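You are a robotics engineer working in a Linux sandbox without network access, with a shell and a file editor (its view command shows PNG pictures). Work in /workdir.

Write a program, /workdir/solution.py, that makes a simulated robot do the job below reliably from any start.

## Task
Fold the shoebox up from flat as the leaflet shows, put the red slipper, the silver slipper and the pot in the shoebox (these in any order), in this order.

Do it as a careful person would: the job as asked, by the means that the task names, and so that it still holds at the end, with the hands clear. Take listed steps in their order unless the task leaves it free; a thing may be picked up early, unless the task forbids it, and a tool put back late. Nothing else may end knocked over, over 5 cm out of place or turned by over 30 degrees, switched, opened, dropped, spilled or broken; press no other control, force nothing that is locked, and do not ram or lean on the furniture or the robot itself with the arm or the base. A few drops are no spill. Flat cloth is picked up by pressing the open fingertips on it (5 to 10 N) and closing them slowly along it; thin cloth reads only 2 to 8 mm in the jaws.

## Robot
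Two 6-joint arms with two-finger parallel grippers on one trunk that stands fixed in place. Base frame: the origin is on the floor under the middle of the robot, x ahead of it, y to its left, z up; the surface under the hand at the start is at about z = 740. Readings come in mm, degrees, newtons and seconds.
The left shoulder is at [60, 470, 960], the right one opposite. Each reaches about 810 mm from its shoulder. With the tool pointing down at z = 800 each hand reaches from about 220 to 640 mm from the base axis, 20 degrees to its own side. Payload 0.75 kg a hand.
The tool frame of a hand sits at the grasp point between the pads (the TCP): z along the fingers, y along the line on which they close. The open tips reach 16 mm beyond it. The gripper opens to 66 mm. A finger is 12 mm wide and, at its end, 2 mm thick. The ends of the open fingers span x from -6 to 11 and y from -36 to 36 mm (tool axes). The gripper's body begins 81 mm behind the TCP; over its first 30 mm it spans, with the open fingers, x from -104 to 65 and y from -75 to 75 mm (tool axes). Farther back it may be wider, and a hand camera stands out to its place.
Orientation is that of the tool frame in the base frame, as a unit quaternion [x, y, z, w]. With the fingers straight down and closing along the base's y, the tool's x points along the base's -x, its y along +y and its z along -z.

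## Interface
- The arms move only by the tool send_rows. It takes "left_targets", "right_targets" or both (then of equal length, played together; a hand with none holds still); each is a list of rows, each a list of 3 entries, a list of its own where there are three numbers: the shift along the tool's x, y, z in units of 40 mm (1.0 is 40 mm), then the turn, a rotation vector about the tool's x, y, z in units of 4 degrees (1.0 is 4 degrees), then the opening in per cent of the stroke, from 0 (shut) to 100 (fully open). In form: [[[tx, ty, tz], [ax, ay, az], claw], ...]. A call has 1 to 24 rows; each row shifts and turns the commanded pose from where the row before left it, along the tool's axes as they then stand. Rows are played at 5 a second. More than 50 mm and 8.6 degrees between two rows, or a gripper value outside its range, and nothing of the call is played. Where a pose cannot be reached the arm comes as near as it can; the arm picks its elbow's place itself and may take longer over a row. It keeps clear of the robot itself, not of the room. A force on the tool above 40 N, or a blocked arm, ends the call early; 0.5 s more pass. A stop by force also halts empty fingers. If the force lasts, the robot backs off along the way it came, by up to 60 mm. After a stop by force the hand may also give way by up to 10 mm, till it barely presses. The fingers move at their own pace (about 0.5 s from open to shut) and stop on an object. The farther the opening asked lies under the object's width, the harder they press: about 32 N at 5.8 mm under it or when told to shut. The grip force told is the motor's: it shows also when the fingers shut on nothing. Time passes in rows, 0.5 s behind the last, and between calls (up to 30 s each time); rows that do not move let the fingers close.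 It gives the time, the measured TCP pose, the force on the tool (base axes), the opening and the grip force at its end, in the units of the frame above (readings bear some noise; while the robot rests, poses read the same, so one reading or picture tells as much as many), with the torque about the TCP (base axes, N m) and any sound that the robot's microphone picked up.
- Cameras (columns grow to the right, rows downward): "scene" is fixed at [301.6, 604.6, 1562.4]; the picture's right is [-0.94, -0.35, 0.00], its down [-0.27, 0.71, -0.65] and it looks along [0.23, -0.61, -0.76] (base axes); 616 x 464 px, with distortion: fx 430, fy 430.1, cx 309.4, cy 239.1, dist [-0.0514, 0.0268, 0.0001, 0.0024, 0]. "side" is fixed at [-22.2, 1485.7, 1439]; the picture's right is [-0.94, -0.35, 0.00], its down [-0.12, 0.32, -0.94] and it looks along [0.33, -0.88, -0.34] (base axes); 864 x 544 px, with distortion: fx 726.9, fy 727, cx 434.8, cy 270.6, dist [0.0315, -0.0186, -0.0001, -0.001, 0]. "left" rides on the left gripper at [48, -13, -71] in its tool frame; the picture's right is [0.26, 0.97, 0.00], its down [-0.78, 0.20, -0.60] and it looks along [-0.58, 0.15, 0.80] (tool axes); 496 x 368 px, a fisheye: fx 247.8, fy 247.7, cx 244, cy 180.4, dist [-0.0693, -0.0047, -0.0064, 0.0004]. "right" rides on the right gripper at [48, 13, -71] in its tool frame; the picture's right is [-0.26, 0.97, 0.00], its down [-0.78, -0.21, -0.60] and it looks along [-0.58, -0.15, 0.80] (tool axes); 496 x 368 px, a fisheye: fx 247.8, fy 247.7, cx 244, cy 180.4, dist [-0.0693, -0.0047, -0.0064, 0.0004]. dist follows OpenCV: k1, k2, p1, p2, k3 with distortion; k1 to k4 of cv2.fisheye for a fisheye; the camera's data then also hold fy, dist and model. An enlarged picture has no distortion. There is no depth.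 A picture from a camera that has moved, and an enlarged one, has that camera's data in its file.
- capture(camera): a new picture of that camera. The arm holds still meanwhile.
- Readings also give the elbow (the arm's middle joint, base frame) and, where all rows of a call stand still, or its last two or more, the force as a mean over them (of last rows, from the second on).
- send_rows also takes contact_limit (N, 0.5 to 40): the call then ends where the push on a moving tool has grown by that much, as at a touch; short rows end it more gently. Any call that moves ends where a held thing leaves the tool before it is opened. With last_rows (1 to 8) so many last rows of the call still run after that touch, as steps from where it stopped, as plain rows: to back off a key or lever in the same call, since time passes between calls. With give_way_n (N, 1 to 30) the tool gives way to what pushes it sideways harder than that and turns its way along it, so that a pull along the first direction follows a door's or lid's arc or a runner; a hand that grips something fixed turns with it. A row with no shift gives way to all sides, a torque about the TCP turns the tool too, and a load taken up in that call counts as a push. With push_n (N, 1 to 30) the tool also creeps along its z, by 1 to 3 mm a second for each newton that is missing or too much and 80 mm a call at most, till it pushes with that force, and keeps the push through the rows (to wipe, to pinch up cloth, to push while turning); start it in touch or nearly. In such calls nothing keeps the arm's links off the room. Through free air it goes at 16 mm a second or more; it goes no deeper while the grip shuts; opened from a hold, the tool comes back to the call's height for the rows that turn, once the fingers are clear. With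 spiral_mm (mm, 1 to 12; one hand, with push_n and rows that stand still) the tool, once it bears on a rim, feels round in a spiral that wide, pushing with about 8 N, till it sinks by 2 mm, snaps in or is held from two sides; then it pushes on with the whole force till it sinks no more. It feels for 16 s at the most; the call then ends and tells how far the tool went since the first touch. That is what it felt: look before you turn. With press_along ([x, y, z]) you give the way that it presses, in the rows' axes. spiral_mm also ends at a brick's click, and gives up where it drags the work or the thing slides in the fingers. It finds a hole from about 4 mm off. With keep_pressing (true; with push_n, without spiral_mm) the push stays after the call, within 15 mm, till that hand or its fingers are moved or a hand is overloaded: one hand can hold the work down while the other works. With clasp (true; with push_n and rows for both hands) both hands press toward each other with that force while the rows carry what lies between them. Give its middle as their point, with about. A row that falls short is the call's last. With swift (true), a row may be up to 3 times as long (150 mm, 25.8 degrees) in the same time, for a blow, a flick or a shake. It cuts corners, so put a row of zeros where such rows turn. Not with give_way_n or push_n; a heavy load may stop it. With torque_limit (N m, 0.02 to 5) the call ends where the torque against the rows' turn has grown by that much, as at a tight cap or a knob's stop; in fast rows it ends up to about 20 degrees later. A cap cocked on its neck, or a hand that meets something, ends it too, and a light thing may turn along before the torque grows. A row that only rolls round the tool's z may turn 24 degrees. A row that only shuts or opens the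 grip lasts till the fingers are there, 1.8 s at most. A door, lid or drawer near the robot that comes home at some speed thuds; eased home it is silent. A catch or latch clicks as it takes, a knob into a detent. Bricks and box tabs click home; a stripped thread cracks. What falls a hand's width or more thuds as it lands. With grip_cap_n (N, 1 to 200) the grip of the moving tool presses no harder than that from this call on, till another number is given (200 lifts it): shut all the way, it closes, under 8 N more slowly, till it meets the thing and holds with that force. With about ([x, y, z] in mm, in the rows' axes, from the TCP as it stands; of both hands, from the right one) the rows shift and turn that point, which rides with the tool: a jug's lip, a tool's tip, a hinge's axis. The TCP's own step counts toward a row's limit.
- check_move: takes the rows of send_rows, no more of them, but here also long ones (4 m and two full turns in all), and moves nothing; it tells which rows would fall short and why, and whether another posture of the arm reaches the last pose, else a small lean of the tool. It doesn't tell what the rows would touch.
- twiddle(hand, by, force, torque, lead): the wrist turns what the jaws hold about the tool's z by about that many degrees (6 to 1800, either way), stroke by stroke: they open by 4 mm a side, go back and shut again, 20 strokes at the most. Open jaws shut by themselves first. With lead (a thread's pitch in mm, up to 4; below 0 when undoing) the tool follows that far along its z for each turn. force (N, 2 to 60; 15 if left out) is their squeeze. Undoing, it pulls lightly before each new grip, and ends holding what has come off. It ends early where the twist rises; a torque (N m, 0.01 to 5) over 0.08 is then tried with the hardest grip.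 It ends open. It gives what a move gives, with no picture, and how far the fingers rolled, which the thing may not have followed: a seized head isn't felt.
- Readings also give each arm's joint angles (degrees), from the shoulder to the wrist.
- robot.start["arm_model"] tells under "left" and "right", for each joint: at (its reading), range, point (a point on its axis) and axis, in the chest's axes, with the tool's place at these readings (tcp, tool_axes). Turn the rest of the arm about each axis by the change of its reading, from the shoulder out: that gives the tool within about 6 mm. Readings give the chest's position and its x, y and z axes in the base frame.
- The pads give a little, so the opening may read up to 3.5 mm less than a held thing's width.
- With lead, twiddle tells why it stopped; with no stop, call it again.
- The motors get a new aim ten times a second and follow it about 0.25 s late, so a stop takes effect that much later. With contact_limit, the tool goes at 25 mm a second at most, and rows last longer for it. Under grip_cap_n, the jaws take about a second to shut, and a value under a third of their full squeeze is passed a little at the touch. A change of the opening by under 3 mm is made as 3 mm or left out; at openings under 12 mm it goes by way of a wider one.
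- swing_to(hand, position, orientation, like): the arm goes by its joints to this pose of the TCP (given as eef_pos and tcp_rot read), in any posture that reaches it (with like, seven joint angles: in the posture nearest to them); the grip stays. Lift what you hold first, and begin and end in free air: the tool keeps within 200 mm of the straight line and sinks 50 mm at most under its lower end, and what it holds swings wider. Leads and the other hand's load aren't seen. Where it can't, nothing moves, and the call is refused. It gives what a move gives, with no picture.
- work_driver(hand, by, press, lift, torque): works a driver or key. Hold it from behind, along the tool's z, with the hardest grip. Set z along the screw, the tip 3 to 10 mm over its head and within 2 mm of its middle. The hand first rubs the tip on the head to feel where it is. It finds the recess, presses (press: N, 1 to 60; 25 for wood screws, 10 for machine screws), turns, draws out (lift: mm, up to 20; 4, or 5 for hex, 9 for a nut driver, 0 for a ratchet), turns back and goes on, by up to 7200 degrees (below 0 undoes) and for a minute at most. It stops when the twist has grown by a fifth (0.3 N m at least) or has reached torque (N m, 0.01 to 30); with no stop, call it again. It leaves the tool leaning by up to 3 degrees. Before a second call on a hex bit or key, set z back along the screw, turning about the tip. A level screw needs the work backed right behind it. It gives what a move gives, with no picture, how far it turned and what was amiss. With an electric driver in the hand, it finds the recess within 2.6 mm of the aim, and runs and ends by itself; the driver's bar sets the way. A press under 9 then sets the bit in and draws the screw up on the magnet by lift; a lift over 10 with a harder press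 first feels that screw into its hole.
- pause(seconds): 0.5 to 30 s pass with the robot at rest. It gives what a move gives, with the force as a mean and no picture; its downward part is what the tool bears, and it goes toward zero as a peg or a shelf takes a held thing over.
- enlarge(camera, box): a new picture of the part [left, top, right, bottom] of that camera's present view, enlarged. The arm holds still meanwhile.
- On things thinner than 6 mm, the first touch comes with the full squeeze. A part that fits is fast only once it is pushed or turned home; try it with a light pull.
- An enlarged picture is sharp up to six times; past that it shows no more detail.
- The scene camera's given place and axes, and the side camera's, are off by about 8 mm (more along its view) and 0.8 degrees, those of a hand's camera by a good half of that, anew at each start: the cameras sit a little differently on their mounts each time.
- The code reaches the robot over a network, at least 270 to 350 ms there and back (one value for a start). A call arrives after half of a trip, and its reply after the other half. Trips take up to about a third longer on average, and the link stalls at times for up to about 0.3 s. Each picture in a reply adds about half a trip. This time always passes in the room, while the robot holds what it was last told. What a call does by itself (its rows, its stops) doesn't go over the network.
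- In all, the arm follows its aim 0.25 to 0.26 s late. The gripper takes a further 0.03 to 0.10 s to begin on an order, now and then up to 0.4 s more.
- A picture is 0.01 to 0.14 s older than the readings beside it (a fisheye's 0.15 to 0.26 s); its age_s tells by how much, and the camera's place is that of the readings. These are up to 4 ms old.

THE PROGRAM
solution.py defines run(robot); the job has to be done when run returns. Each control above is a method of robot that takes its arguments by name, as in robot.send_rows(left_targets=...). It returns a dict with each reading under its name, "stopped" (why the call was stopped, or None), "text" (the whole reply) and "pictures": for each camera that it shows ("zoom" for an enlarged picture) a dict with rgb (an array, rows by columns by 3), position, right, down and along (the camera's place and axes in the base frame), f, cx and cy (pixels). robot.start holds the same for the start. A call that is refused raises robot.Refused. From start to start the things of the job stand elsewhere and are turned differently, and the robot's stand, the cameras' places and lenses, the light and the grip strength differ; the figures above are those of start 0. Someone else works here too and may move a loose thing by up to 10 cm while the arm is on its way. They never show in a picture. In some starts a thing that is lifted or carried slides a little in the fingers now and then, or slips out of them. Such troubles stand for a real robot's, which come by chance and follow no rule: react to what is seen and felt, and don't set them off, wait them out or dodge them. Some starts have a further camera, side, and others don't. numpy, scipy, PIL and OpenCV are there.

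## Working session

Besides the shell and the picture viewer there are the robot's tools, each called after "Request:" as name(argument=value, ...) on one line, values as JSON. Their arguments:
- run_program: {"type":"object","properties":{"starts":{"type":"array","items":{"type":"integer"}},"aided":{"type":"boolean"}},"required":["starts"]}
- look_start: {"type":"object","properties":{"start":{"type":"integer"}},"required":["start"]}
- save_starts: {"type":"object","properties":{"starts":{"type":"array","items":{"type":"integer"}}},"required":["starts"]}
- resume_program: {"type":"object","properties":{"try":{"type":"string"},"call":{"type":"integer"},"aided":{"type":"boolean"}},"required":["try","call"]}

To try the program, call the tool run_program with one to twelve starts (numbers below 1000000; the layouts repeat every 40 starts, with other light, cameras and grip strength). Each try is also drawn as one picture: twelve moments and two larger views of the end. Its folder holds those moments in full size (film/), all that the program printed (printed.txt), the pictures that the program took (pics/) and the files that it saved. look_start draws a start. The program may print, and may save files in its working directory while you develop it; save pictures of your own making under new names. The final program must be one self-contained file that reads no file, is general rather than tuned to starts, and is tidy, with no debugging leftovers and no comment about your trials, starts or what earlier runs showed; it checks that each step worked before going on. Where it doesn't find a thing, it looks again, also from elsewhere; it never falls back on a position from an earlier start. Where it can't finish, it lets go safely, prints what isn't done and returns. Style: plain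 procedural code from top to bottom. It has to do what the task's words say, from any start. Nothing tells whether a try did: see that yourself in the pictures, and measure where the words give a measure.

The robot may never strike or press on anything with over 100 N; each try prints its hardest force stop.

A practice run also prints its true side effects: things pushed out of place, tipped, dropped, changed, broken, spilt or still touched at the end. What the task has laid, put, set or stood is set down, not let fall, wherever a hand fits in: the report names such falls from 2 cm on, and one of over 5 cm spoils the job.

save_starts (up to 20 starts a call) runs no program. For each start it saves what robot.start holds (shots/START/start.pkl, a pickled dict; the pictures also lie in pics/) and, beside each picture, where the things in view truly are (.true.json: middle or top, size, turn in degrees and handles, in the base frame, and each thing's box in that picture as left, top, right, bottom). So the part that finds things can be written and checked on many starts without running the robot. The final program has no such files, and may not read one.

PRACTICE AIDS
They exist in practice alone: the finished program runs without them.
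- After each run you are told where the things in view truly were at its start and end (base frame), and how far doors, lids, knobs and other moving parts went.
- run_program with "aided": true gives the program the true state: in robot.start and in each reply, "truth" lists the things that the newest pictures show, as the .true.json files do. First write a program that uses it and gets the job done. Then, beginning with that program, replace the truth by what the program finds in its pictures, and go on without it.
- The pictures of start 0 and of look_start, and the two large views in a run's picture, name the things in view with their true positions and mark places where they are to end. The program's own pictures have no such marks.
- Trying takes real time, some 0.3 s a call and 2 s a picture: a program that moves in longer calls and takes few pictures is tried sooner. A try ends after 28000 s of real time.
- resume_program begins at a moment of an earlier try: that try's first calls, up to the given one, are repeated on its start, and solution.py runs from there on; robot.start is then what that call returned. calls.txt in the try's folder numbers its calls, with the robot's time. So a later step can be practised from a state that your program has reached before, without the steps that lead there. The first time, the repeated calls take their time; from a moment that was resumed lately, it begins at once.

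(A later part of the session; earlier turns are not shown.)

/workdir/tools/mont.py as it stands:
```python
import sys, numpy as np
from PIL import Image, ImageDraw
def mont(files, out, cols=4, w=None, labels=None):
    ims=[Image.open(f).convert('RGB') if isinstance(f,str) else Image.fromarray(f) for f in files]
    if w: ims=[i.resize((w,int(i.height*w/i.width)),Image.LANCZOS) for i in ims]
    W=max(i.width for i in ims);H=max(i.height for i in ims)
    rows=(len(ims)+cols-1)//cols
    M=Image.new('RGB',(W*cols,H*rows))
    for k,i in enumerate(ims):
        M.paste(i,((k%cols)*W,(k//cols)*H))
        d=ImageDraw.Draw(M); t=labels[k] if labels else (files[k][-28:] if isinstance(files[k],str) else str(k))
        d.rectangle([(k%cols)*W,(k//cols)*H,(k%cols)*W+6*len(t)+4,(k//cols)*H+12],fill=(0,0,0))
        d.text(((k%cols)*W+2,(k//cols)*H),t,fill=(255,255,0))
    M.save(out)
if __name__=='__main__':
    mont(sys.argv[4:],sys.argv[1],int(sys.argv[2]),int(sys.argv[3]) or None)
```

```bash
cd /workdir && ls runs runs/003_start5 runs/003_start5/pics && cat runs/003_start5/printed.txt | head -30; cat runs/003_start5/calls.txt; python3 tools/mont.py view/m.png 3 0 $(ls runs/003_start5/pics/*zoom*.png)
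```

```text
runs:
003_start5

runs/003_start5:
calls.txt
film
film.png
pics
printed.txt
solution.py

runs/003_start5/pics:
000_left.json
000_left.png
000_right.json
000_right.png
000_scene.json
000_scene.png
000_side.json
000_side.png
001_zoom.json
001_zoom.png
002_zoom.json
002_zoom.png
003_zoom.json
003_zoom.png
004_zoom.json
004_zoom.png
005_zoom.json
005_zoom.png
006_zoom.json
006_zoom.png
007_zoom.json
007_zoom.png
008_zoom.json
008_zoom.png
009_zoom.json
009_zoom.png
1.63 times; it has an f, cx and cy of its own
{'position': array([  25. ,  660.7, 1357.8]), 'right': array([-0.7705, -0.6375,  0.    ]), 'down': array([-0.3708,  0.4481, -0.8134]), 'along': array([ 0.5185, -0.6267, -0.5817]), 'f': 2681.1, 'cx': 1178.6, 'cy': 640.4, 'age_s': 0.089, 'rgb': (462, 616, 3)}
{'position': array([  25. ,  660.7, 1357.8]), 'right': array([-0.7705, -0.6375,  0.    ]), 'down': array([-0.3708,  0.4481, -0.8134]), 'along': array([ 0.5185, -0.6267, -0.5817]), 'f': 2685.6, 'cx': 902.6, 'cy': 731.6, 'age_s': 0.1, 'rgb': (462, 616, 3)}
{'position': array([  25. ,  660.7, 1357.8]), 'right': array([-0.7705, -0.6375,  0.    ]), 'down': array([-0.3708,  0.4481, -0.8134]), 'along': array([ 0.5185, -0.6267, -0.5817]), 'f': 2446.9, 'cx': 577.6, 'cy': 749.0, 'age_s': 0.091, 'rgb': (462, 616, 3)}
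{'position': array([  25. ,  660.7, 1357.8]), 'right': array([-0.7705, -0.6375,  0.    ]), 'down': array([-0.3708,  0.4481, -0.8134]), 'along': array([ 0.5185, -0.6267, -0.5817]), 'f': 2456.3, 'cx': 913.8, 'cy': 164.1, 'age_s': 0.106, 'rgb': (462, 616, 3)}
{'position': array([  25. ,  660.7, 1357.8]), 'right': array([-0.7705, -0.6375,  0.    ]), 'down': array([-0.3708,  0.4481, -0.8134]), 'along': array([ 0.5185, -0.6267, -0.5817]), 'f': 2463.9, 'cx': 662.4, 'cy': 332.1, 'age_s': 0.104, 'rgb': (462, 616, 3)}
{'position': array([  25. ,  660.7, 1357.8]), 'right': array([-0.7705, -0.6375,  0.    ]), 'down': array([-0.3708,  0.4481, -0.8134]), 'along': array([ 0.5185, -0.6267, -0.5817]), 'f': 2713.0, 'cx': 443.9, 'cy': 503.9, 'age_s': 0.085, 'rgb': (462, 616, 3)}
{'position': array([  25. ,  660.7, 1357.8]), 'right': array([-0.7705, -0.6375,  0.    ]), 'down': array([-0.3708,  0.4481, -0.8134]), 'along': array([ 0.5185, -0.6267, -0.5817]), 'f': 1354.8, 'cx': 191.2, 'cy': 113.2, 'age_s': 0.11, 'rgb': (462, 616, 3)}
{'position': array([  25. ,  660.7, 1357.8]), 'right': array([-0.7705, -0.6375,  0.    ]), 'down': array([-0.3708,  0.4481, -0.8134]), 'along': array([ 0.5185, -0.6267, -0.5817]), 'f': 2412.3, 'cx': 244.2, 'cy': -142.2, 'age_s': 0.098, 'rgb': (462, 616, 3)}
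['Refused', '_answer', '_n', 'start']
1 0.2 s enlarge
2 0.7 s enlarge
3 1.1 s enlarge
4 1.6 s enlarge
5 2.1 s enlarge
6 2.6 s enlarge
7 3.0 s enlarge
8 3.5 s enlarge
9 4.0 s enlarge
```

View /workdir/view/m.png

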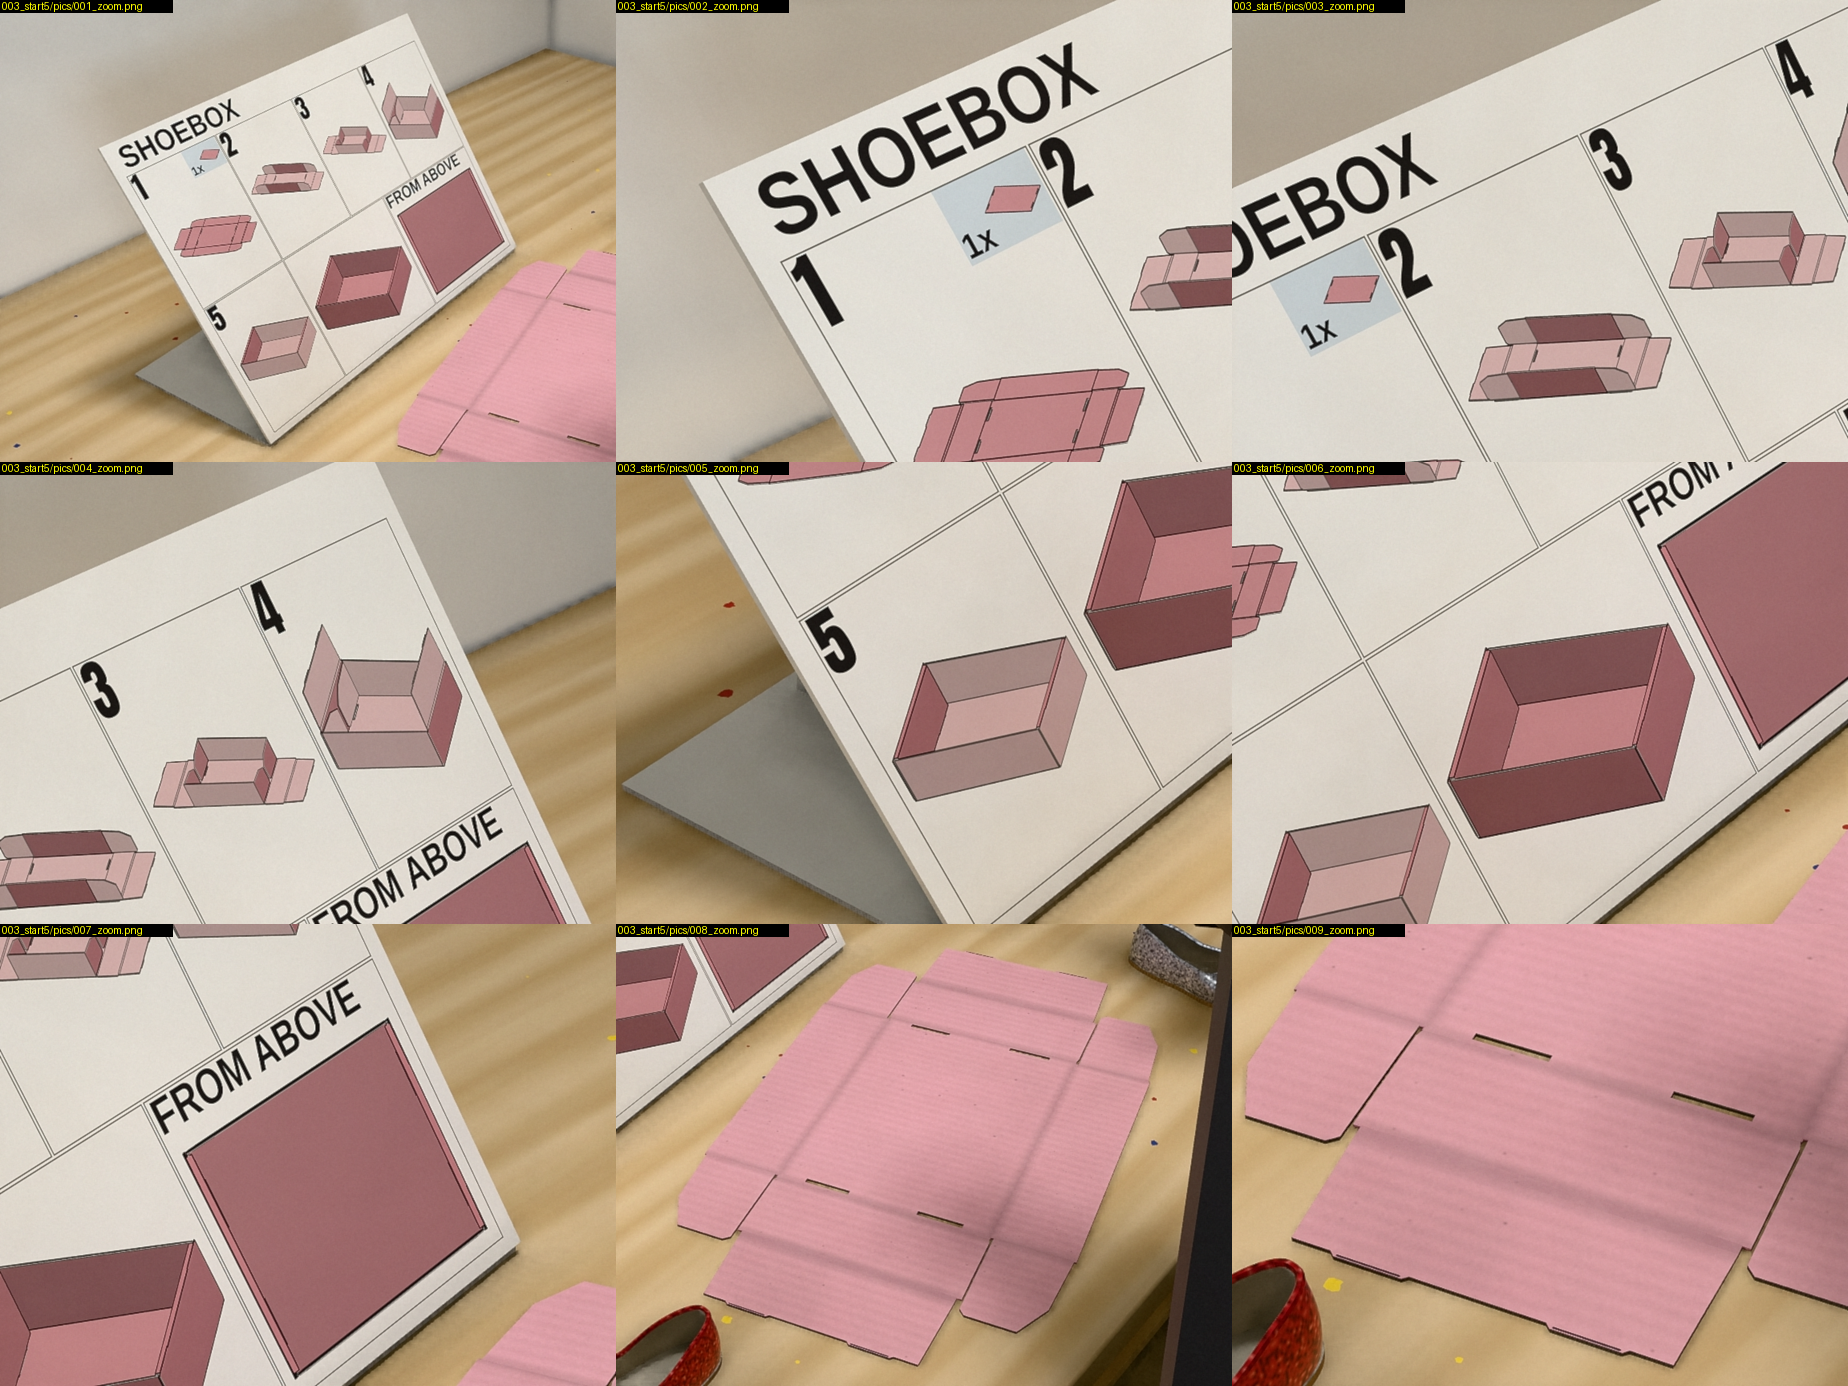

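```bash
cd /workdir && cat > tools/geom.py <<'E'
import json, numpy as np, pickle
from collections import defaultdict
acc=defaultdict(list)
for s in range(40):
    T={}
    for c in ['scene','left','right','side']:
        for t in json.load(open(f'/workdir/shots/{s}/pics/000_{c}.true.json'))['things']: T[t['name']]=t
    b=T['shoebox']; c=np.array(b['centre'])
    v=np.array(T['shoebox left inner wall']['handles'][0])-np.array(T['shoebox right inner wall']['handles'][0]); v[2]=0; v/=np.linalg.norm(v)
    u=np.array([v[1],-v[0],0]); R=np.array([u,v,[0,0,1]])
    for n,t in T.items():
        if n.startswith('shoebox'):
            for k in ('centre','pivot','top'):
                if k in t: acc[n,k].append(R@(np.array(t[k])-c))
            if 'handles' in t: acc[n,'handle'].append(R@(np.array(t['handles'][0])-c))
            if 'axis' in t: acc[n,'axis'].append(R@np.array(t['axis']))
    st=pickle.load(open(f'/workdir/shots/{s}/start.pkl','rb'))
    print(s, 'ang',round(np.degrees(np.arctan2(u[1],u[0])),1), c[:2], st['left_eef_pos'],st['right_eef_pos'],st['arm_model']['left']['point'][1],st['chest position'], st['pictures']['scene']['position'],st['pictures']['scene']['f'],st['pictures']['scene']['rgb'].shape, st['pictures']['left']['f'],st['pictures']['left']['rgb'].shape, st['pictures']['left']['model'])
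for k in sorted(acc): print(k,np.mean(acc[k],0).round(2),np.std(acc[k],0).round(1),len(acc[k]))
E
python3 tools/geom.py
```

```text
0 ang -11.2 [466.  -9.] [328.8, 130.7, 1048.9] [317.2, -157.3, 1072.8] [60.0, 470.0, 0.0] [0.2, 0.1, 960.0] [ 301.6  604.6 1562.4] 430.0 (464, 616, 3) 247.8 (368, 496, 3) fisheye
1 ang 2.5 [449.  10.] [275.2, 91.3, 1064.8] [358.1, -216.0, 1034.6] [60.0, 470.0, 0.0] [-0.0, -0.1, 960.1] [ 127.6  466.1 1583.6] 407.9 (464, 616, 3) 247.8 (368, 496, 3) fisheye
2 ang 12.0 [344.  32.] [279.4, 75.6, 1068.5] [324.8, -140.7, 1004.2] [60.0, 470.0, 0.0] [0.1, -0.1, 960.1] [ 679.3  635.6 1384.3] 541.5 (464, 616, 3) 247.8 (368, 496, 3) fisheye
3 ang -15.3 [ 416. -155.] [290.4, 13.6, 1075.0] [380.1, -449.7, 974.0] [60.0, 470.0, 0.0] [-0.0, 0.0, 960.2] [ 289.4  703.6 1869.3] 593.8 (464, 616, 3) 247.8 (368, 496, 3) fisheye
4 ang -25.9 [402. -82.] [289.3, 25.6, 1072.9] [364.0, -380.6, 970.0] [60.0, 470.0, 0.0] [0.0, 0.0, 959.9] [ 650.   578.5 1401.7] 538.8 (464, 616, 3) 247.8 (368, 496, 3) fisheye
5 ang 15.2 [454.   1.] [281.5, 70.4, 1069.8] [355.6, -219.9, 992.4] [60.0, 470.0, 0.0] [0.2, -0.0, 960.0] [  25.   660.7 1357.8] 589.4 (464, 616, 3) 247.8 (368, 496, 3) fisheye
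6 ang 12.0 [429. -33.] [284.0, 60.1, 1075.3] [349.8, -229.4, 1076.2] [60.0, 470.0, 0.0] [0.1, 0.1, 960.1] [ 258.1  729.  1433.1] 436.6 (464, 616, 3) 247.8 (368, 496, 3) fisheye
7 ang 18.8 [440. -29.] [281.9, 69.4, 1072.7] [311.8, -168.7, 1064.9] [60.0, 470.0, 0.0] [-0.1, -0.2, 959.9] [  36.4  705.8 1334.7] 555.0 (464, 616, 3) 247.8 (368, 496, 3) fisheye
8 ang 26.7 [434. -37.] [338.7, 104.0, 982.8] [397.5, -232.1, 1030.1] [60.0, 470.0, 0.0] [-0.1, -0.1, 960.0] [ -61.  -620.6 1865.2] 602.5 (464, 616, 3) 247.8 (368, 496, 3) fisheye
9 ang 18.8 [409. -12.] [281.0, 73.4, 1063.1] [352.3, -226.0, 1064.3] [60.0, 470.0, 0.0] [-0.2, 0.1, 960.0] [ 287.4  634.2 1503.8] 439.9 (464, 616, 3) 247.8 (368, 496, 3) fisheye
10 ang 7.6 [ 407. -117.] [289.8, -7.3, 984.1] [424.0, -388.7, 1008.5] [60.0, 470.0, 0.0] [-0.0, -0.0, 959.9] [ 339.1  632.1 1457.9] 462.5 (464, 616, 3) 247.8 (368, 496, 3) fisheye
11 ang -18.8 [437.  50.] [381.8, 170.6, 966.7] [276.4, -87.0, 1054.5] [60.0, 470.0, 0.0] [0.0, -0.1, 960.2] [ 150.2  648.8 1526.4] 415.0 (464, 616, 3) 247.8 (368, 496, 3) fisheye
12 ang 29.9 [380. -85.] [348.2, 63.3, 979.0] [366.1, -341.2, 1025.2] [60.0, 470.0, 0.0] [0.1, -0.1, 960.1] [ 854.  -468.  1434.1] 485.0 (464, 616, 3) 247.8 (368, 496, 3) fisheye
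13 ang 34.1 [333. -46.] [351.2, 43.8, 999.7] [390.8, -296.3, 1054.9] [60.0, 470.0, 0.0] [-0.1, -0.1, 959.9] [ 621.7  580.9 1415.9] 527.4 (464, 616, 3) 247.8 (368, 496, 3) fisheye
14 ang -7.9 [409. -25.] [348.2, 63.7, 1010.4] [406.4, -339.8, 1048.7] [60.0, 470.0, 0.0] [-0.1, 0.1, 959.8] [ 143.7  663.4 1385.6] 504.2 (464, 616, 3) 247.8 (368, 496, 3) fisheye
15 ang 20.9 [380. -45.] [342.0, 91.4, 990.2] [371.7, -331.8, 1050.1] [60.0, 470.0, 0.0] [-0.1, 0.0, 960.1] [ 690.7 -580.9 1492.3] 439.7 (464, 616, 3) 247.8 (368, 496, 3) fisheyeTraceback (most recent call last):
  File "/workdir/tools/geom.py", line 9, in <module>
    v=np.array(T['shoebox left inner wall']['handles'][0])-np.array(T['shoebox right inner wall']['handles'][0]); v[2]=0; v/=np.linalg.norm(v)
                                                                    ~^^^^^^^^^^^^^^^^^^^^^^^^^^^^
KeyError: 'shoebox right inner wall'
```

```bash
cd /workdir && python3 tools/mont.py view/m.png 4 480 shots/{12,13,16,17,23,26,29,31,35,36,38,39}/pics/000_scene.png
```

```text
(no output)
```

View /workdir/view/m.png

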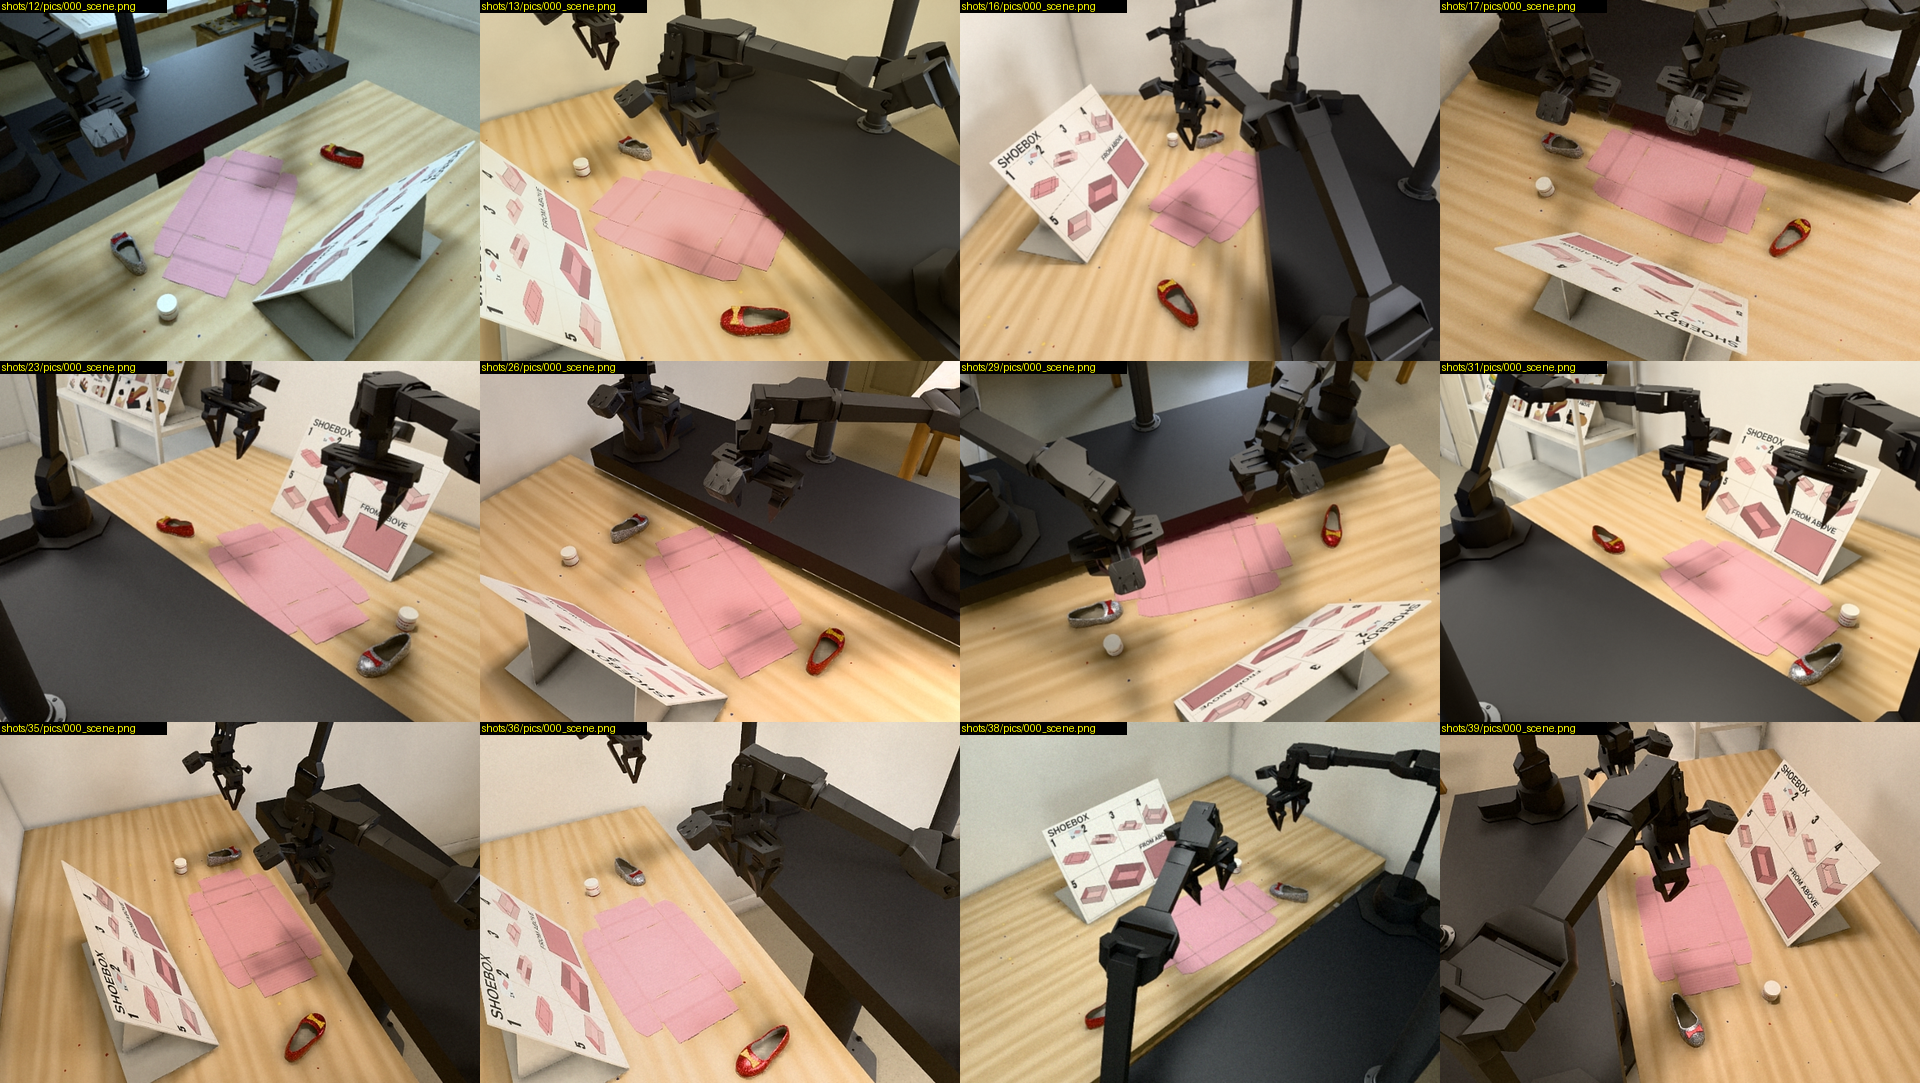

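```bash
cd /workdir && python3 - <<'E'
import re
s=open('tools/geom.py').read()
s=s.replace("v=np.array(T['shoebox left inner wall']['handles'][0])-np.array(T['shoebox right inner wall']['handles'][0]);","v=(np.array(T['shoebox left inner wall']['handles'][0])-c) if 'shoebox right inner wall' not in T else (c-np.array(T['shoebox right inner wall']['handles'][0])) if 'shoebox left inner wall' not in T else np.array(T['shoebox left inner wall']['handles'][0])-np.array(T['shoebox right inner wall']['handles'][0]);")
s=s.replace("print(s, 'ang'","if s>15: print(s, 'ang'").replace("st['arm_model']['left']['point'][1],st['chest position'], ","").replace(", st['pictures']['left']['f'],st['pictures']['left']['rgb'].shape, st['pictures']['left']['model']",", st['pictures']['side']['position']")
open('tools/geom.py','w').write(s)
E
python3 tools/geom.py
```

```text
16 ang -30.4 [291. -88.] [353.9, 1.1, 965.2] [425.1, -422.6, 976.1] [ 278.3  704.9 1370.6] 435.9 (464, 616, 3) [ 144.  1555.2 1170.7]
17 ang 174.9 [280.  46.] [333.1, 120.9, 1044.4] [336.3, -110.4, 991.7] [ 758.4  215.6 1579.5] 500.6 (464, 616, 3) [  94.7  248.  1713.5]
18 ang 13.0 [351.  47.] [335.3, 113.1, 1019.3] [369.0, -197.1, 1002.2] [ 307.8  798.7 1404.8] 460.8 (464, 616, 3) [ 241.7 1627.  1375. ]
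19 ang -4.5 [375.  20.] [275.8, 89.8, 1063.9] [353.4, -223.7, 1038.5] [ -38.2 -361.9 1599.4] 464.2 (464, 616, 3) [  98.8  786.1 1220. ]
20 ang 23.3 [381.  34.] [344.5, 82.6, 1018.0] [418.7, -283.4, 1031.5] [ 734.5  312.2 1588.2] 540.4 (464, 616, 3) [  23.4  687.1 1227.2]
21 ang 3.8 [415. -16.] [398.4, 126.4, 971.0] [356.4, -219.3, 1049.8] [ 163.5  691.7 1322.2] 553.9 (464, 616, 3) [ 850.3  659.7 1179.1]
22 ang 17.9 [414.   5.] [391.0, 147.8, 971.3] [326.2, -138.0, 1059.6] [ 864.1  331.6 1543.8] 507.3 (464, 616, 3) [ -94.1 -590.7 1217.8]
23 ang -15.4 [395.  52.] [318.9, 154.0, 1052.7] [317.5, -156.6, 1025.6] [-222.4 -432.6 1364. ] 527.8 (464, 616, 3) [  31.1  854.6 1190.3]
24 ang 1.1 [475. -89.] [289.2, 8.8, 945.2] [411.2, -291.2, 1041.7] [ 161.4  630.5 1379.7] 457.5 (464, 616, 3) [-182.6 1380.4 1366.3]
25 ang 24.9 [460. -72.] [352.5, 30.4, 978.2] [439.8, -295.9, 1001.0] [ 230.9  644.7 1389.9] 429.9 (464, 616, 3) [ -94.9 1437.4 1270. ]
26 ang 155.3 [331.  14.] [339.9, 100.2, 1034.1] [313.9, -164.1, 1073.8] [ 810.7  382.5 1487.2] 507.0 (464, 616, 3) [ 122.1 -102.9 1744.2]
27 ang 18.8 [421. -86.] [351.3, 46.6, 1036.1] [350.9, -306.2, 994.3] [ 844.8 -523.  1473.7] 474.7 (464, 616, 3) [-329.4  353.6 1097.4]
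28 ang 24.5 [365. -39.] [288.4, 26.4, 1045.9] [435.4, -279.7, 972.1] [ 818.9  427.2 1446.5] 543.5 (464, 616, 3) [ 193.7  783.4 1114.7]
29 ang -9.9 [258. -19.] [344.2, 83.5, 1029.2] [365.6, -203.7, 982.1] [ 768.  -232.8 1569.9] 504.7 (464, 616, 3) [ 105.6 -240.9 1712. ]
30 ang 30.3 [382.   1.] [337.8, 106.5, 1044.1] [362.9, -207.6, 1008.2] [ 847.1 -329.4 1535.2] 517.4 (464, 616, 3) [  54.3  761.3 1064.9]
31 ang -9.0 [412. -57.] [349.5, 55.2, 971.3] [366.3, -202.5, 1022.5] [-250.1 -447.2 1381.3] 516.2 (464, 616, 3) [  53.8  849.1 1085.9]
32 ang 24.7 [447. -32.] [337.0, 108.9, 1028.2] [368.5, -198.3, 1038.6] [ 891.8  289.1 1560.9] 499.5 (464, 616, 3) [ 209.9  814.3 1048.7]
33 ang 5.7 [410. -52.] [344.0, 83.0, 1008.2] [370.0, -282.0, 1003.7] [ 233.1  626.9 1368.1] 464.7 (464, 616, 3) [-118.4 1389.7 1318.7]
34 ang -9.7 [449. -94.] [352.3, 36.6, 1006.5] [412.3, -381.7, 1038.2] [ 664.9 -550.4 1530.8] 419.3 (464, 616, 3) [ 161.5 -221.6 1697.1]
35 ang 5.4 [ 364. -162.] [286.6, -40.7, 943.5] [337.3, -412.4, 977.4] [ 602.3  446.8 1473.6] 461.1 (464, 616, 3) [  84.3  616.9 1178.4]
36 ang 6.8 [ 485. -129.] [352.6, 35.4, 1031.4] [410.0, -436.0, 1060.6] [ 647.6  494.4 1438.8] 521.7 (464, 616, 3) [ 144.8  666.7 1052. ]
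37 ang -19.8 [434. -14.] [346.4, 73.1, 1004.7] [439.3, -268.9, 1009.6] [-140.4 -453.1 1573.7] 489.8 (464, 616, 3) [ 192.6  809.9 1085.1]
38 ang 174.8 [ 443. -110.] [286.8, 46.6, 1064.1] [395.5, -358.2, 1011.6] [-264.5  570.8 1750. ] 602.5 (464, 616, 3) [ 201.7  752.2 1247.9]
39 ang -1.3 [411. -17.] [276.6, 86.9, 1067.2] [317.4, -158.1, 1074.9] [ 259.4 -557.2 1530. ] 454.5 (464, 616, 3) [ 857.7  657.3 1201.9]
('shoebox', 'centre') [0. 0. 0.] [0. 0. 0.] 40
('shoebox back wall', 'axis') [-0. -1.  0.] [0. 0. 0.] 29
('shoebox back wall', 'centre') [104.56  -0.12   0.  ] [0.4 0.4 0. ] 29
('shoebox back wall', 'pivot') [ 7.6e+01 -7.0e-02  0.0e+00] [0.3 0.3 0. ] 29
('shoebox front wall', 'axis') [0. 1. 0.] [0. 0. 0.] 39
('shoebox front wall', 'centre') [-104.6    -0.17    0.  ] [0.4 0.4 0. ] 39
('shoebox front wall', 'pivot') [-7.605e+01 -4.000e-02  0.000e+00] [0.4 0.4 0. ] 39
('shoebox inside', 'top') [ 3.98 -0.11  1.  ] [0.4 0.4 0. ] 40
('shoebox leaflet', 'centre') [312.19 170.16 132.  ] [41.6 74.2  0. ] 2
('shoebox left back ear', 'axis') [1. 0. 0.] [0. 0. 0.] 32
('shoebox left back ear', 'centre') [102.87 137.6    0.  ] [0.5 0.4 0. ] 32
('shoebox left back ear', 'handle') [ 98.9  167.35   0.  ] [0.5 0.3 0. ] 32
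('shoebox left back ear', 'pivot') [105.01 103.28   0.  ] [0.5 0.3 0. ] 32
('shoebox left front ear', 'axis') [ 1. -0.  0.] [0. 0. 0.] 40
('shoebox left front ear', 'centre') [-103.15  137.61    0.  ] [0.4 0.4 0. ] 40
('shoebox left front ear', 'handle') [-99.06 167.23   0.  ] [0.5 0.4 0. ] 40
('shoebox left front ear', 'pivot') [-104.99  103.28    0.  ] [0.5 0.3 0. ] 40
('shoebox left inner wall', 'axis') [ 1. -0.  0.] [0. 0. 0.] 40
('shoebox left inner wall', 'centre') [-6.0000e-02  1.9567e+02  0.0000e+00] [0.5 0.4 0. ] 40
('shoebox left inner wall', 'handle') [-1.0000e-02  2.1594e+02  0.0000e+00] [0.4 0.5 0. ] 40
('shoebox left inner wall', 'pivot') [ -0.   167.51   0.  ] [0.4 0.3 0. ] 40
('shoebox left outer wall', 'axis') [ 1. -0.  0.] [0. 0. 0.] 40
('shoebox left outer wall', 'centre') [-1.0000e-02  1.3443e+02  0.0000e+00] [0.5 0.4 0. ] 40
('shoebox left outer wall', 'pivot') [-6.0000e-02  1.0565e+02  0.0000e+00] [0.4 0.4 0. ] 40
('shoebox left wall top', 'axis') [ 1. -0.  0.] [0. 0. 0.] 40
('shoebox left wall top', 'centre') [-3.0000e-02  1.6526e+02  0.0000e+00] [0.5 0.4 0. ] 40
('shoebox left wall top', 'pivot') [ -0.   162.67   0.  ] [0.4 0.3 0. ] 40
('shoebox right back ear', 'axis') [-1. -0.  0.] [0. 0. 0.] 23
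('shoebox right back ear', 'centre') [ 103.18 -137.81    0.  ] [0.4 0.4 0. ] 23
('shoebox right back ear', 'handle') [  99.02 -167.4     0.  ] [0.4 0.5 0. ] 23
('shoebox right back ear', 'pivot') [ 105.08 -103.46    0.  ] [0.4 0.5 0. ] 23
('shoebox right front ear', 'axis') [-1. -0.  0.] [0. 0. 0.] 37
('shoebox right front ear', 'centre') [-103.13 -137.67    0.  ] [0.4 0.4 0. ] 37
('shoebox right front ear', 'handle') [ -99.02 -167.4     0.  ] [0.4 0.4 0. ] 37
('shoebox right front ear', 'pivot') [-105.   -103.45    0.  ] [0.4 0.3 0. ] 37
('shoebox right inner wall', 'axis') [-1. -0.  0.] [0. 0. 0.] 39
('shoebox right inner wall', 'centre') [-3.0000e-02 -1.9576e+02  0.0000e+00] [0.4 0.3 0. ] 39
('shoebox right inner wall', 'handle') [-1.000e-02 -2.159e+02  0.000e+00] [0.4 0.4 0. ] 39
('shoebox right inner wall', 'pivot') [-1.5000e-01 -1.6768e+02  0.0000e+00] [0.5 0.4 0. ] 39
('shoebox right outer wall', 'axis') [-1.  0.  0.] [0. 0. 0.] 40
('shoebox right outer wall', 'centre') [-1.000e-02 -1.345e+02  0.000e+00] [0.4 0.4 0. ] 40
('shoebox right outer wall', 'pivot') [-9.0000e-02 -1.0585e+02  0.0000e+00] [0.4 0.4 0. ] 40
('shoebox right wall top', 'axis') [-1.  0.  0.] [0. 0. 0.] 39
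('shoebox right wall top', 'centre') [ 2.0000e-02 -1.6532e+02  0.0000e+00] [0.4 0.4 0. ] 39
('shoebox right wall top', 'pivot') [-3.000e-02 -1.628e+02  0.000e+00] [0.4 0.4 0. ] 39
```

```bash
cd /workdir && cat > tools/cam.py <<'E'
import numpy as np, cv2, json, pickle
from PIL import Image
def load(path):
    c=json.load(open(path.replace('.png','.json')))
    for k in ('position','right','down','along','dist'):
        if k in c: c[k]=np.array(c[k],float)
    c['rgb']=np.array(Image.open(path).convert('RGB'))
    return c
def proj(c,P):
    P=np.asarray(P,float); d=P-c['position']
    x,y,z=d@c['right'],d@c['down'],d@c['along']
    m=c.get('model'); fy=c.get('fy',c['f'])
    if m=='fisheye':
        r=np.hypot(x,y)+1e-9; t=np.arctan2(r,z); k=c['dist']; t2=t*t
        s=t*(1+t2*(k[0]+t2*(k[1]+t2*(k[2]+t2*k[3]))))/r
        a,b=x*s,y*s; bad=t>1.35
    else:
        a,b=x/z,y/z; bad=(z<=0)
        if m=='radial':
            k1,k2,p1,p2,k3=c['dist']; r2=a*a+b*b; g=1+r2*(k1+r2*(k2+r2*k3)); bad|=r2>1.5
            a,b=a*g+2*p1*a*b+p2*(r2+2*a*a), b*g+p1*(r2+2*b*b)+2*p2*a*b
    o=np.stack([c['f']*a+c['cx'],fy*b+c['cy']],-1); o[bad]=-1e4
    return o
def top(c,x0=50,x1=900,y0=-600,y1=500,z=741,s=2.):
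    X,Y=np.meshgrid(np.arange(x1,x0,-s),np.arange(y1,y0,-s),indexing='ij')
    uv=proj(c,np.stack([X,Y,np.full_like(X,z)],-1)).astype(np.float32)
    return cv2.remap(c['rgb'],uv[...,0],uv[...,1],cv2.INTER_LINEAR)
def truth(s):
    T={}
    for c in ['scene','left','right','side']:
        for t in json.load(open(f'/workdir/shots/{s}/pics/000_{c}.true.json'))['things']: T[t['name']]=t
    return T
E
python3 - <<'E'
import sys; sys.path.insert(0,'/workdir/tools')
from cam import *; from mont import mont
ims=[];L=[]
for s in [0,2,3,4,12,13,16,17,20,26,29,36]:
    c=load(f'/workdir/shots/{s}/pics/000_scene.png'); im=top(c,s=2.3)
    for x in range(100,900,100): cv2.line(im,(0,int((900-x)/2.3)),(12,int((900-x)/2.3)),(0,255,255),1); cv2.putText(im,str(x),(12,int((900-x)/2.3)+3),0,.3,(0,255,255))
    for y in range(-500,500,100): cv2.line(im,(int((500-y)/2.3),360),(int((500-y)/2.3),370),(0,255,255),1); cv2.putText(im,str(y),(int((500-y)/2.3)-10,357),0,.3,(0,255,255))
    ims.append(im);L.append(str(s))
mont(ims,'/workdir/view/m.png',4,None,L)
for s in range(40):
    t=truth(s).get('shoebox leaflet')
    if t: print(s,t)
E
python3 -c "import mujoco" ; python3 -c "import matplotlib"; python3 -c "import numba"; which gcc g++
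```

```text
16 {'name': 'shoebox leaflet', 'centre': [648.0, -14.0, 873.0], 'size': [420.0, 193.0, 265.0], 'yaw': -99.0, 'tilt': 0, 'foot_top_z': [740.0, 1005.0], 'box': [206, 206, 368, 362]}
29 {'name': 'shoebox leaflet', 'centre': [623.0, 15.0, 873.0], 'size': [420.0, 193.0, 265.0], 'yaw': -81.0, 'tilt': 0, 'foot_top_z': [740.0, 1005.0], 'box': [486, -5, 797, 233]}Traceback (most recent call last):
  File "<string>", line 1, in <module>
    import matplotlib
ModuleNotFoundError: No module named 'matplotlib'
Traceback (most recent call last):
  File "<string>", line 1, in <module>
    import numba
ModuleNotFoundError: No module named 'numba'
which: no gcc in (/usr/local/sbin:/usr/local/bin:/usr/sbin:/usr/bin:/sbin:/bin)
which: no g++ in (/usr/local/sbin:/usr/local/bin:/usr/sbin:/usr/bin:/sbin:/bin)
```

View /workdir/view/m.png

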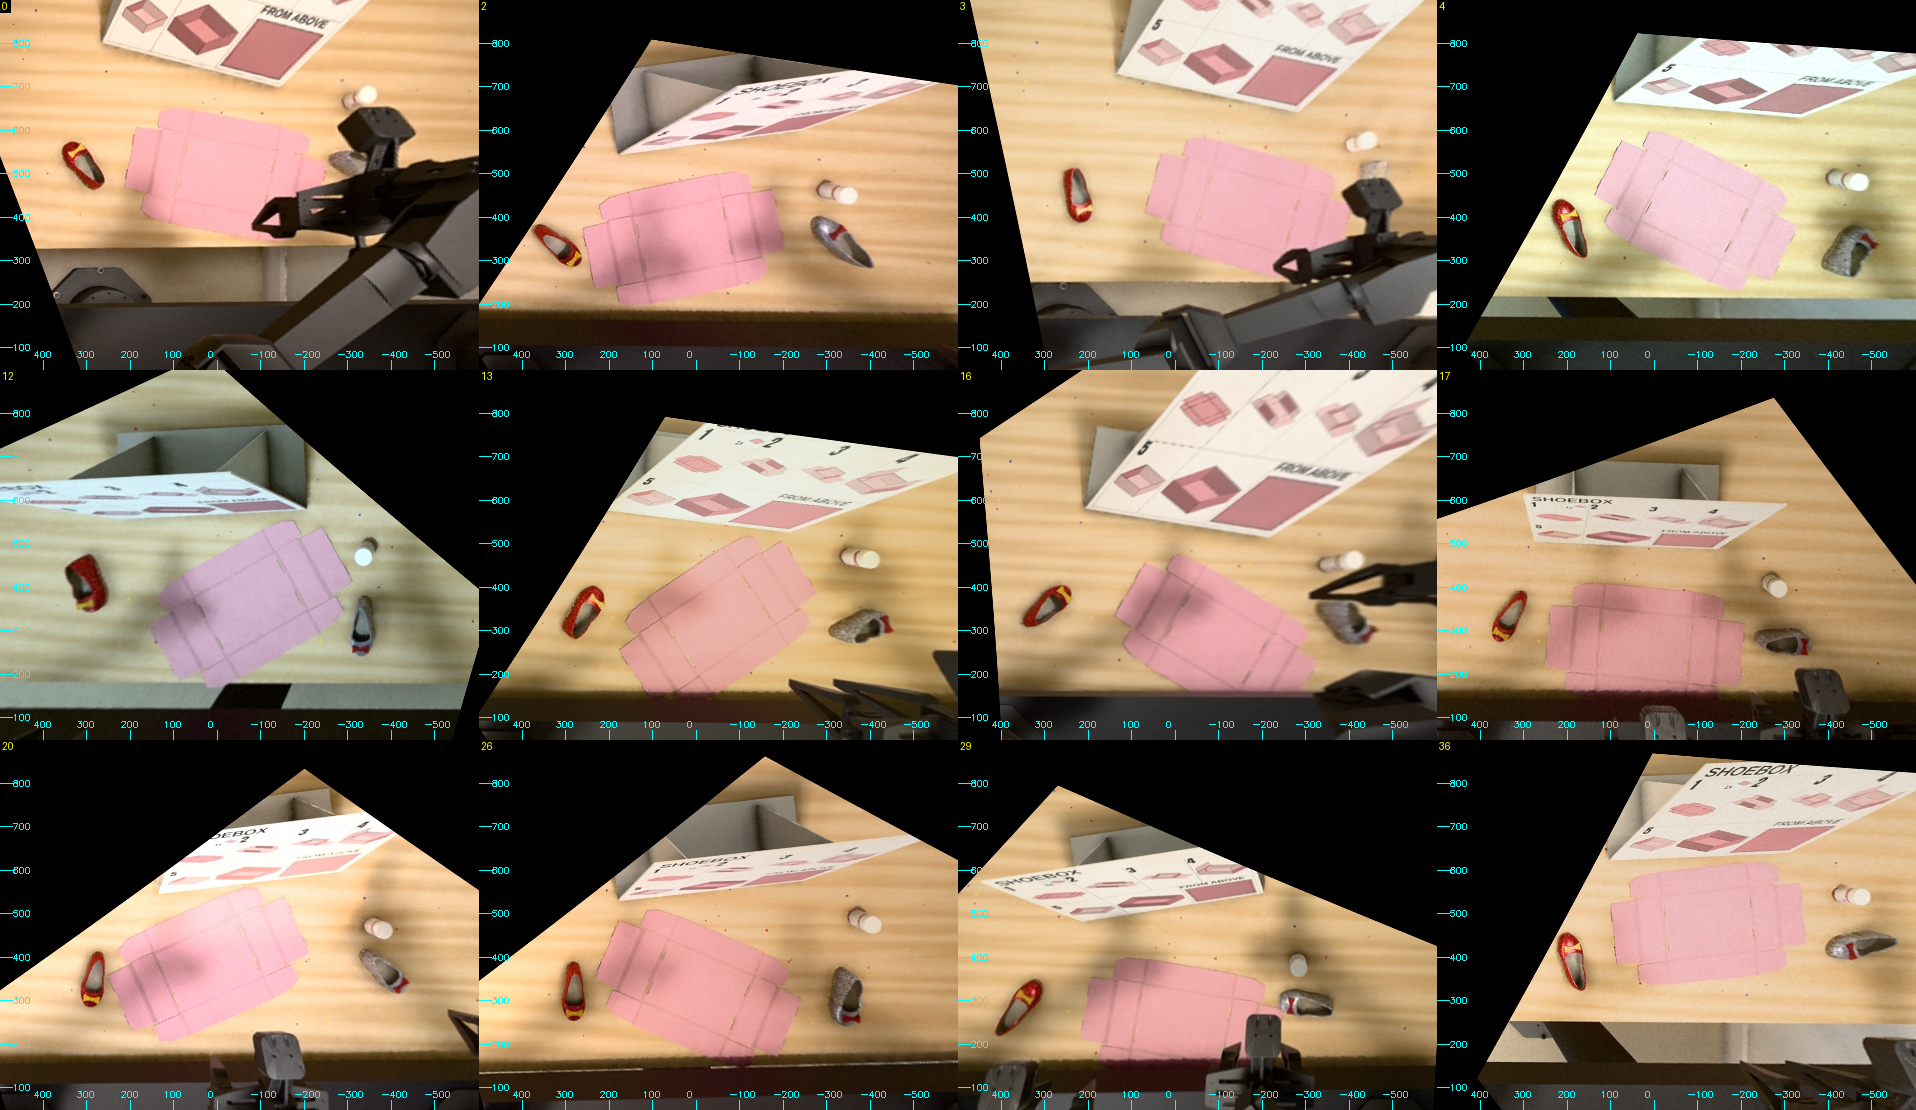

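```bash
cd /workdir && python3 -c "import mujoco; print(mujoco.__version__)"; cat > solution.py <<'E'
import numpy as np, os, sys
from scipy.spatial.transform import Rotation as Rot
def show(tag,r,h='right'):
    print(tag, r['time'], r[h+'_eef_pos'], np.round(Rot.from_quat(r[h+'_tcp_rot']).as_matrix()[:,2],3), r[h+'_force'], r[h+'_opening'], r[h+'_joint angles'], r['stopped'], list(r.get('pictures',{})), len(r.get('truth',[])))
def run(robot):
    print(os.getcwd(), os.path.exists('/workdir/tools/cam.py'))
    show('start',robot.start)
    z=[[0,0,0],[0,0,0],100]
    r=robot.send_rows(right_targets=[z]); show('zero',r); print(r['text']); print(r.keys())
    r=robot.send_rows(right_targets=[z]*3); show('zero',r)
    r=robot.send_rows(right_targets=[[[0,0,1],[0,0,0],100]]*3); show('down120',r)
    r=robot.send_rows(right_targets=[z]*3); show('zero',r)
    r=robot.send_rows(right_targets=[z]*3); show('zero',r)
    r=robot.send_rows(right_targets=[[[0,0,-1],[0,0,0],100]]*3); show('up120',r)
    r=robot.send_rows(right_targets=[[[0,0,1],[0,0,0],100]]*4); show('down160',r)
    r=robot.capture(camera='right'); show('cap',r)
    for i in range(4):
        r=robot.send_rows(right_targets=[[[-.05,0,0],[0,0,0],100]]); show('x+2',r)
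    for i in range(6):
        r=robot.send_rows(right_targets=[[[.05,0,0],[0,0,0],100]]); show('x-2',r)
    r=robot.send_rows(right_targets=[[[0,0,0],[0,0,0],0]]); show('shut',r)
    r=robot.capture(camera='right'); show('cap',r)
    r=robot.enlarge(camera='right',box=[120,90,370,280]); show('cap',r); print(r['text'])
    r=robot.check_move(right_targets=[[[-10,0,0],[0,0,0],0]]); print(r['text'],r.keys())
    r=robot.pause(seconds=1); print(r['text'])
    r=robot.capture(camera='scene'); print(r['truth'])
E
```

```text
3.10.0
```

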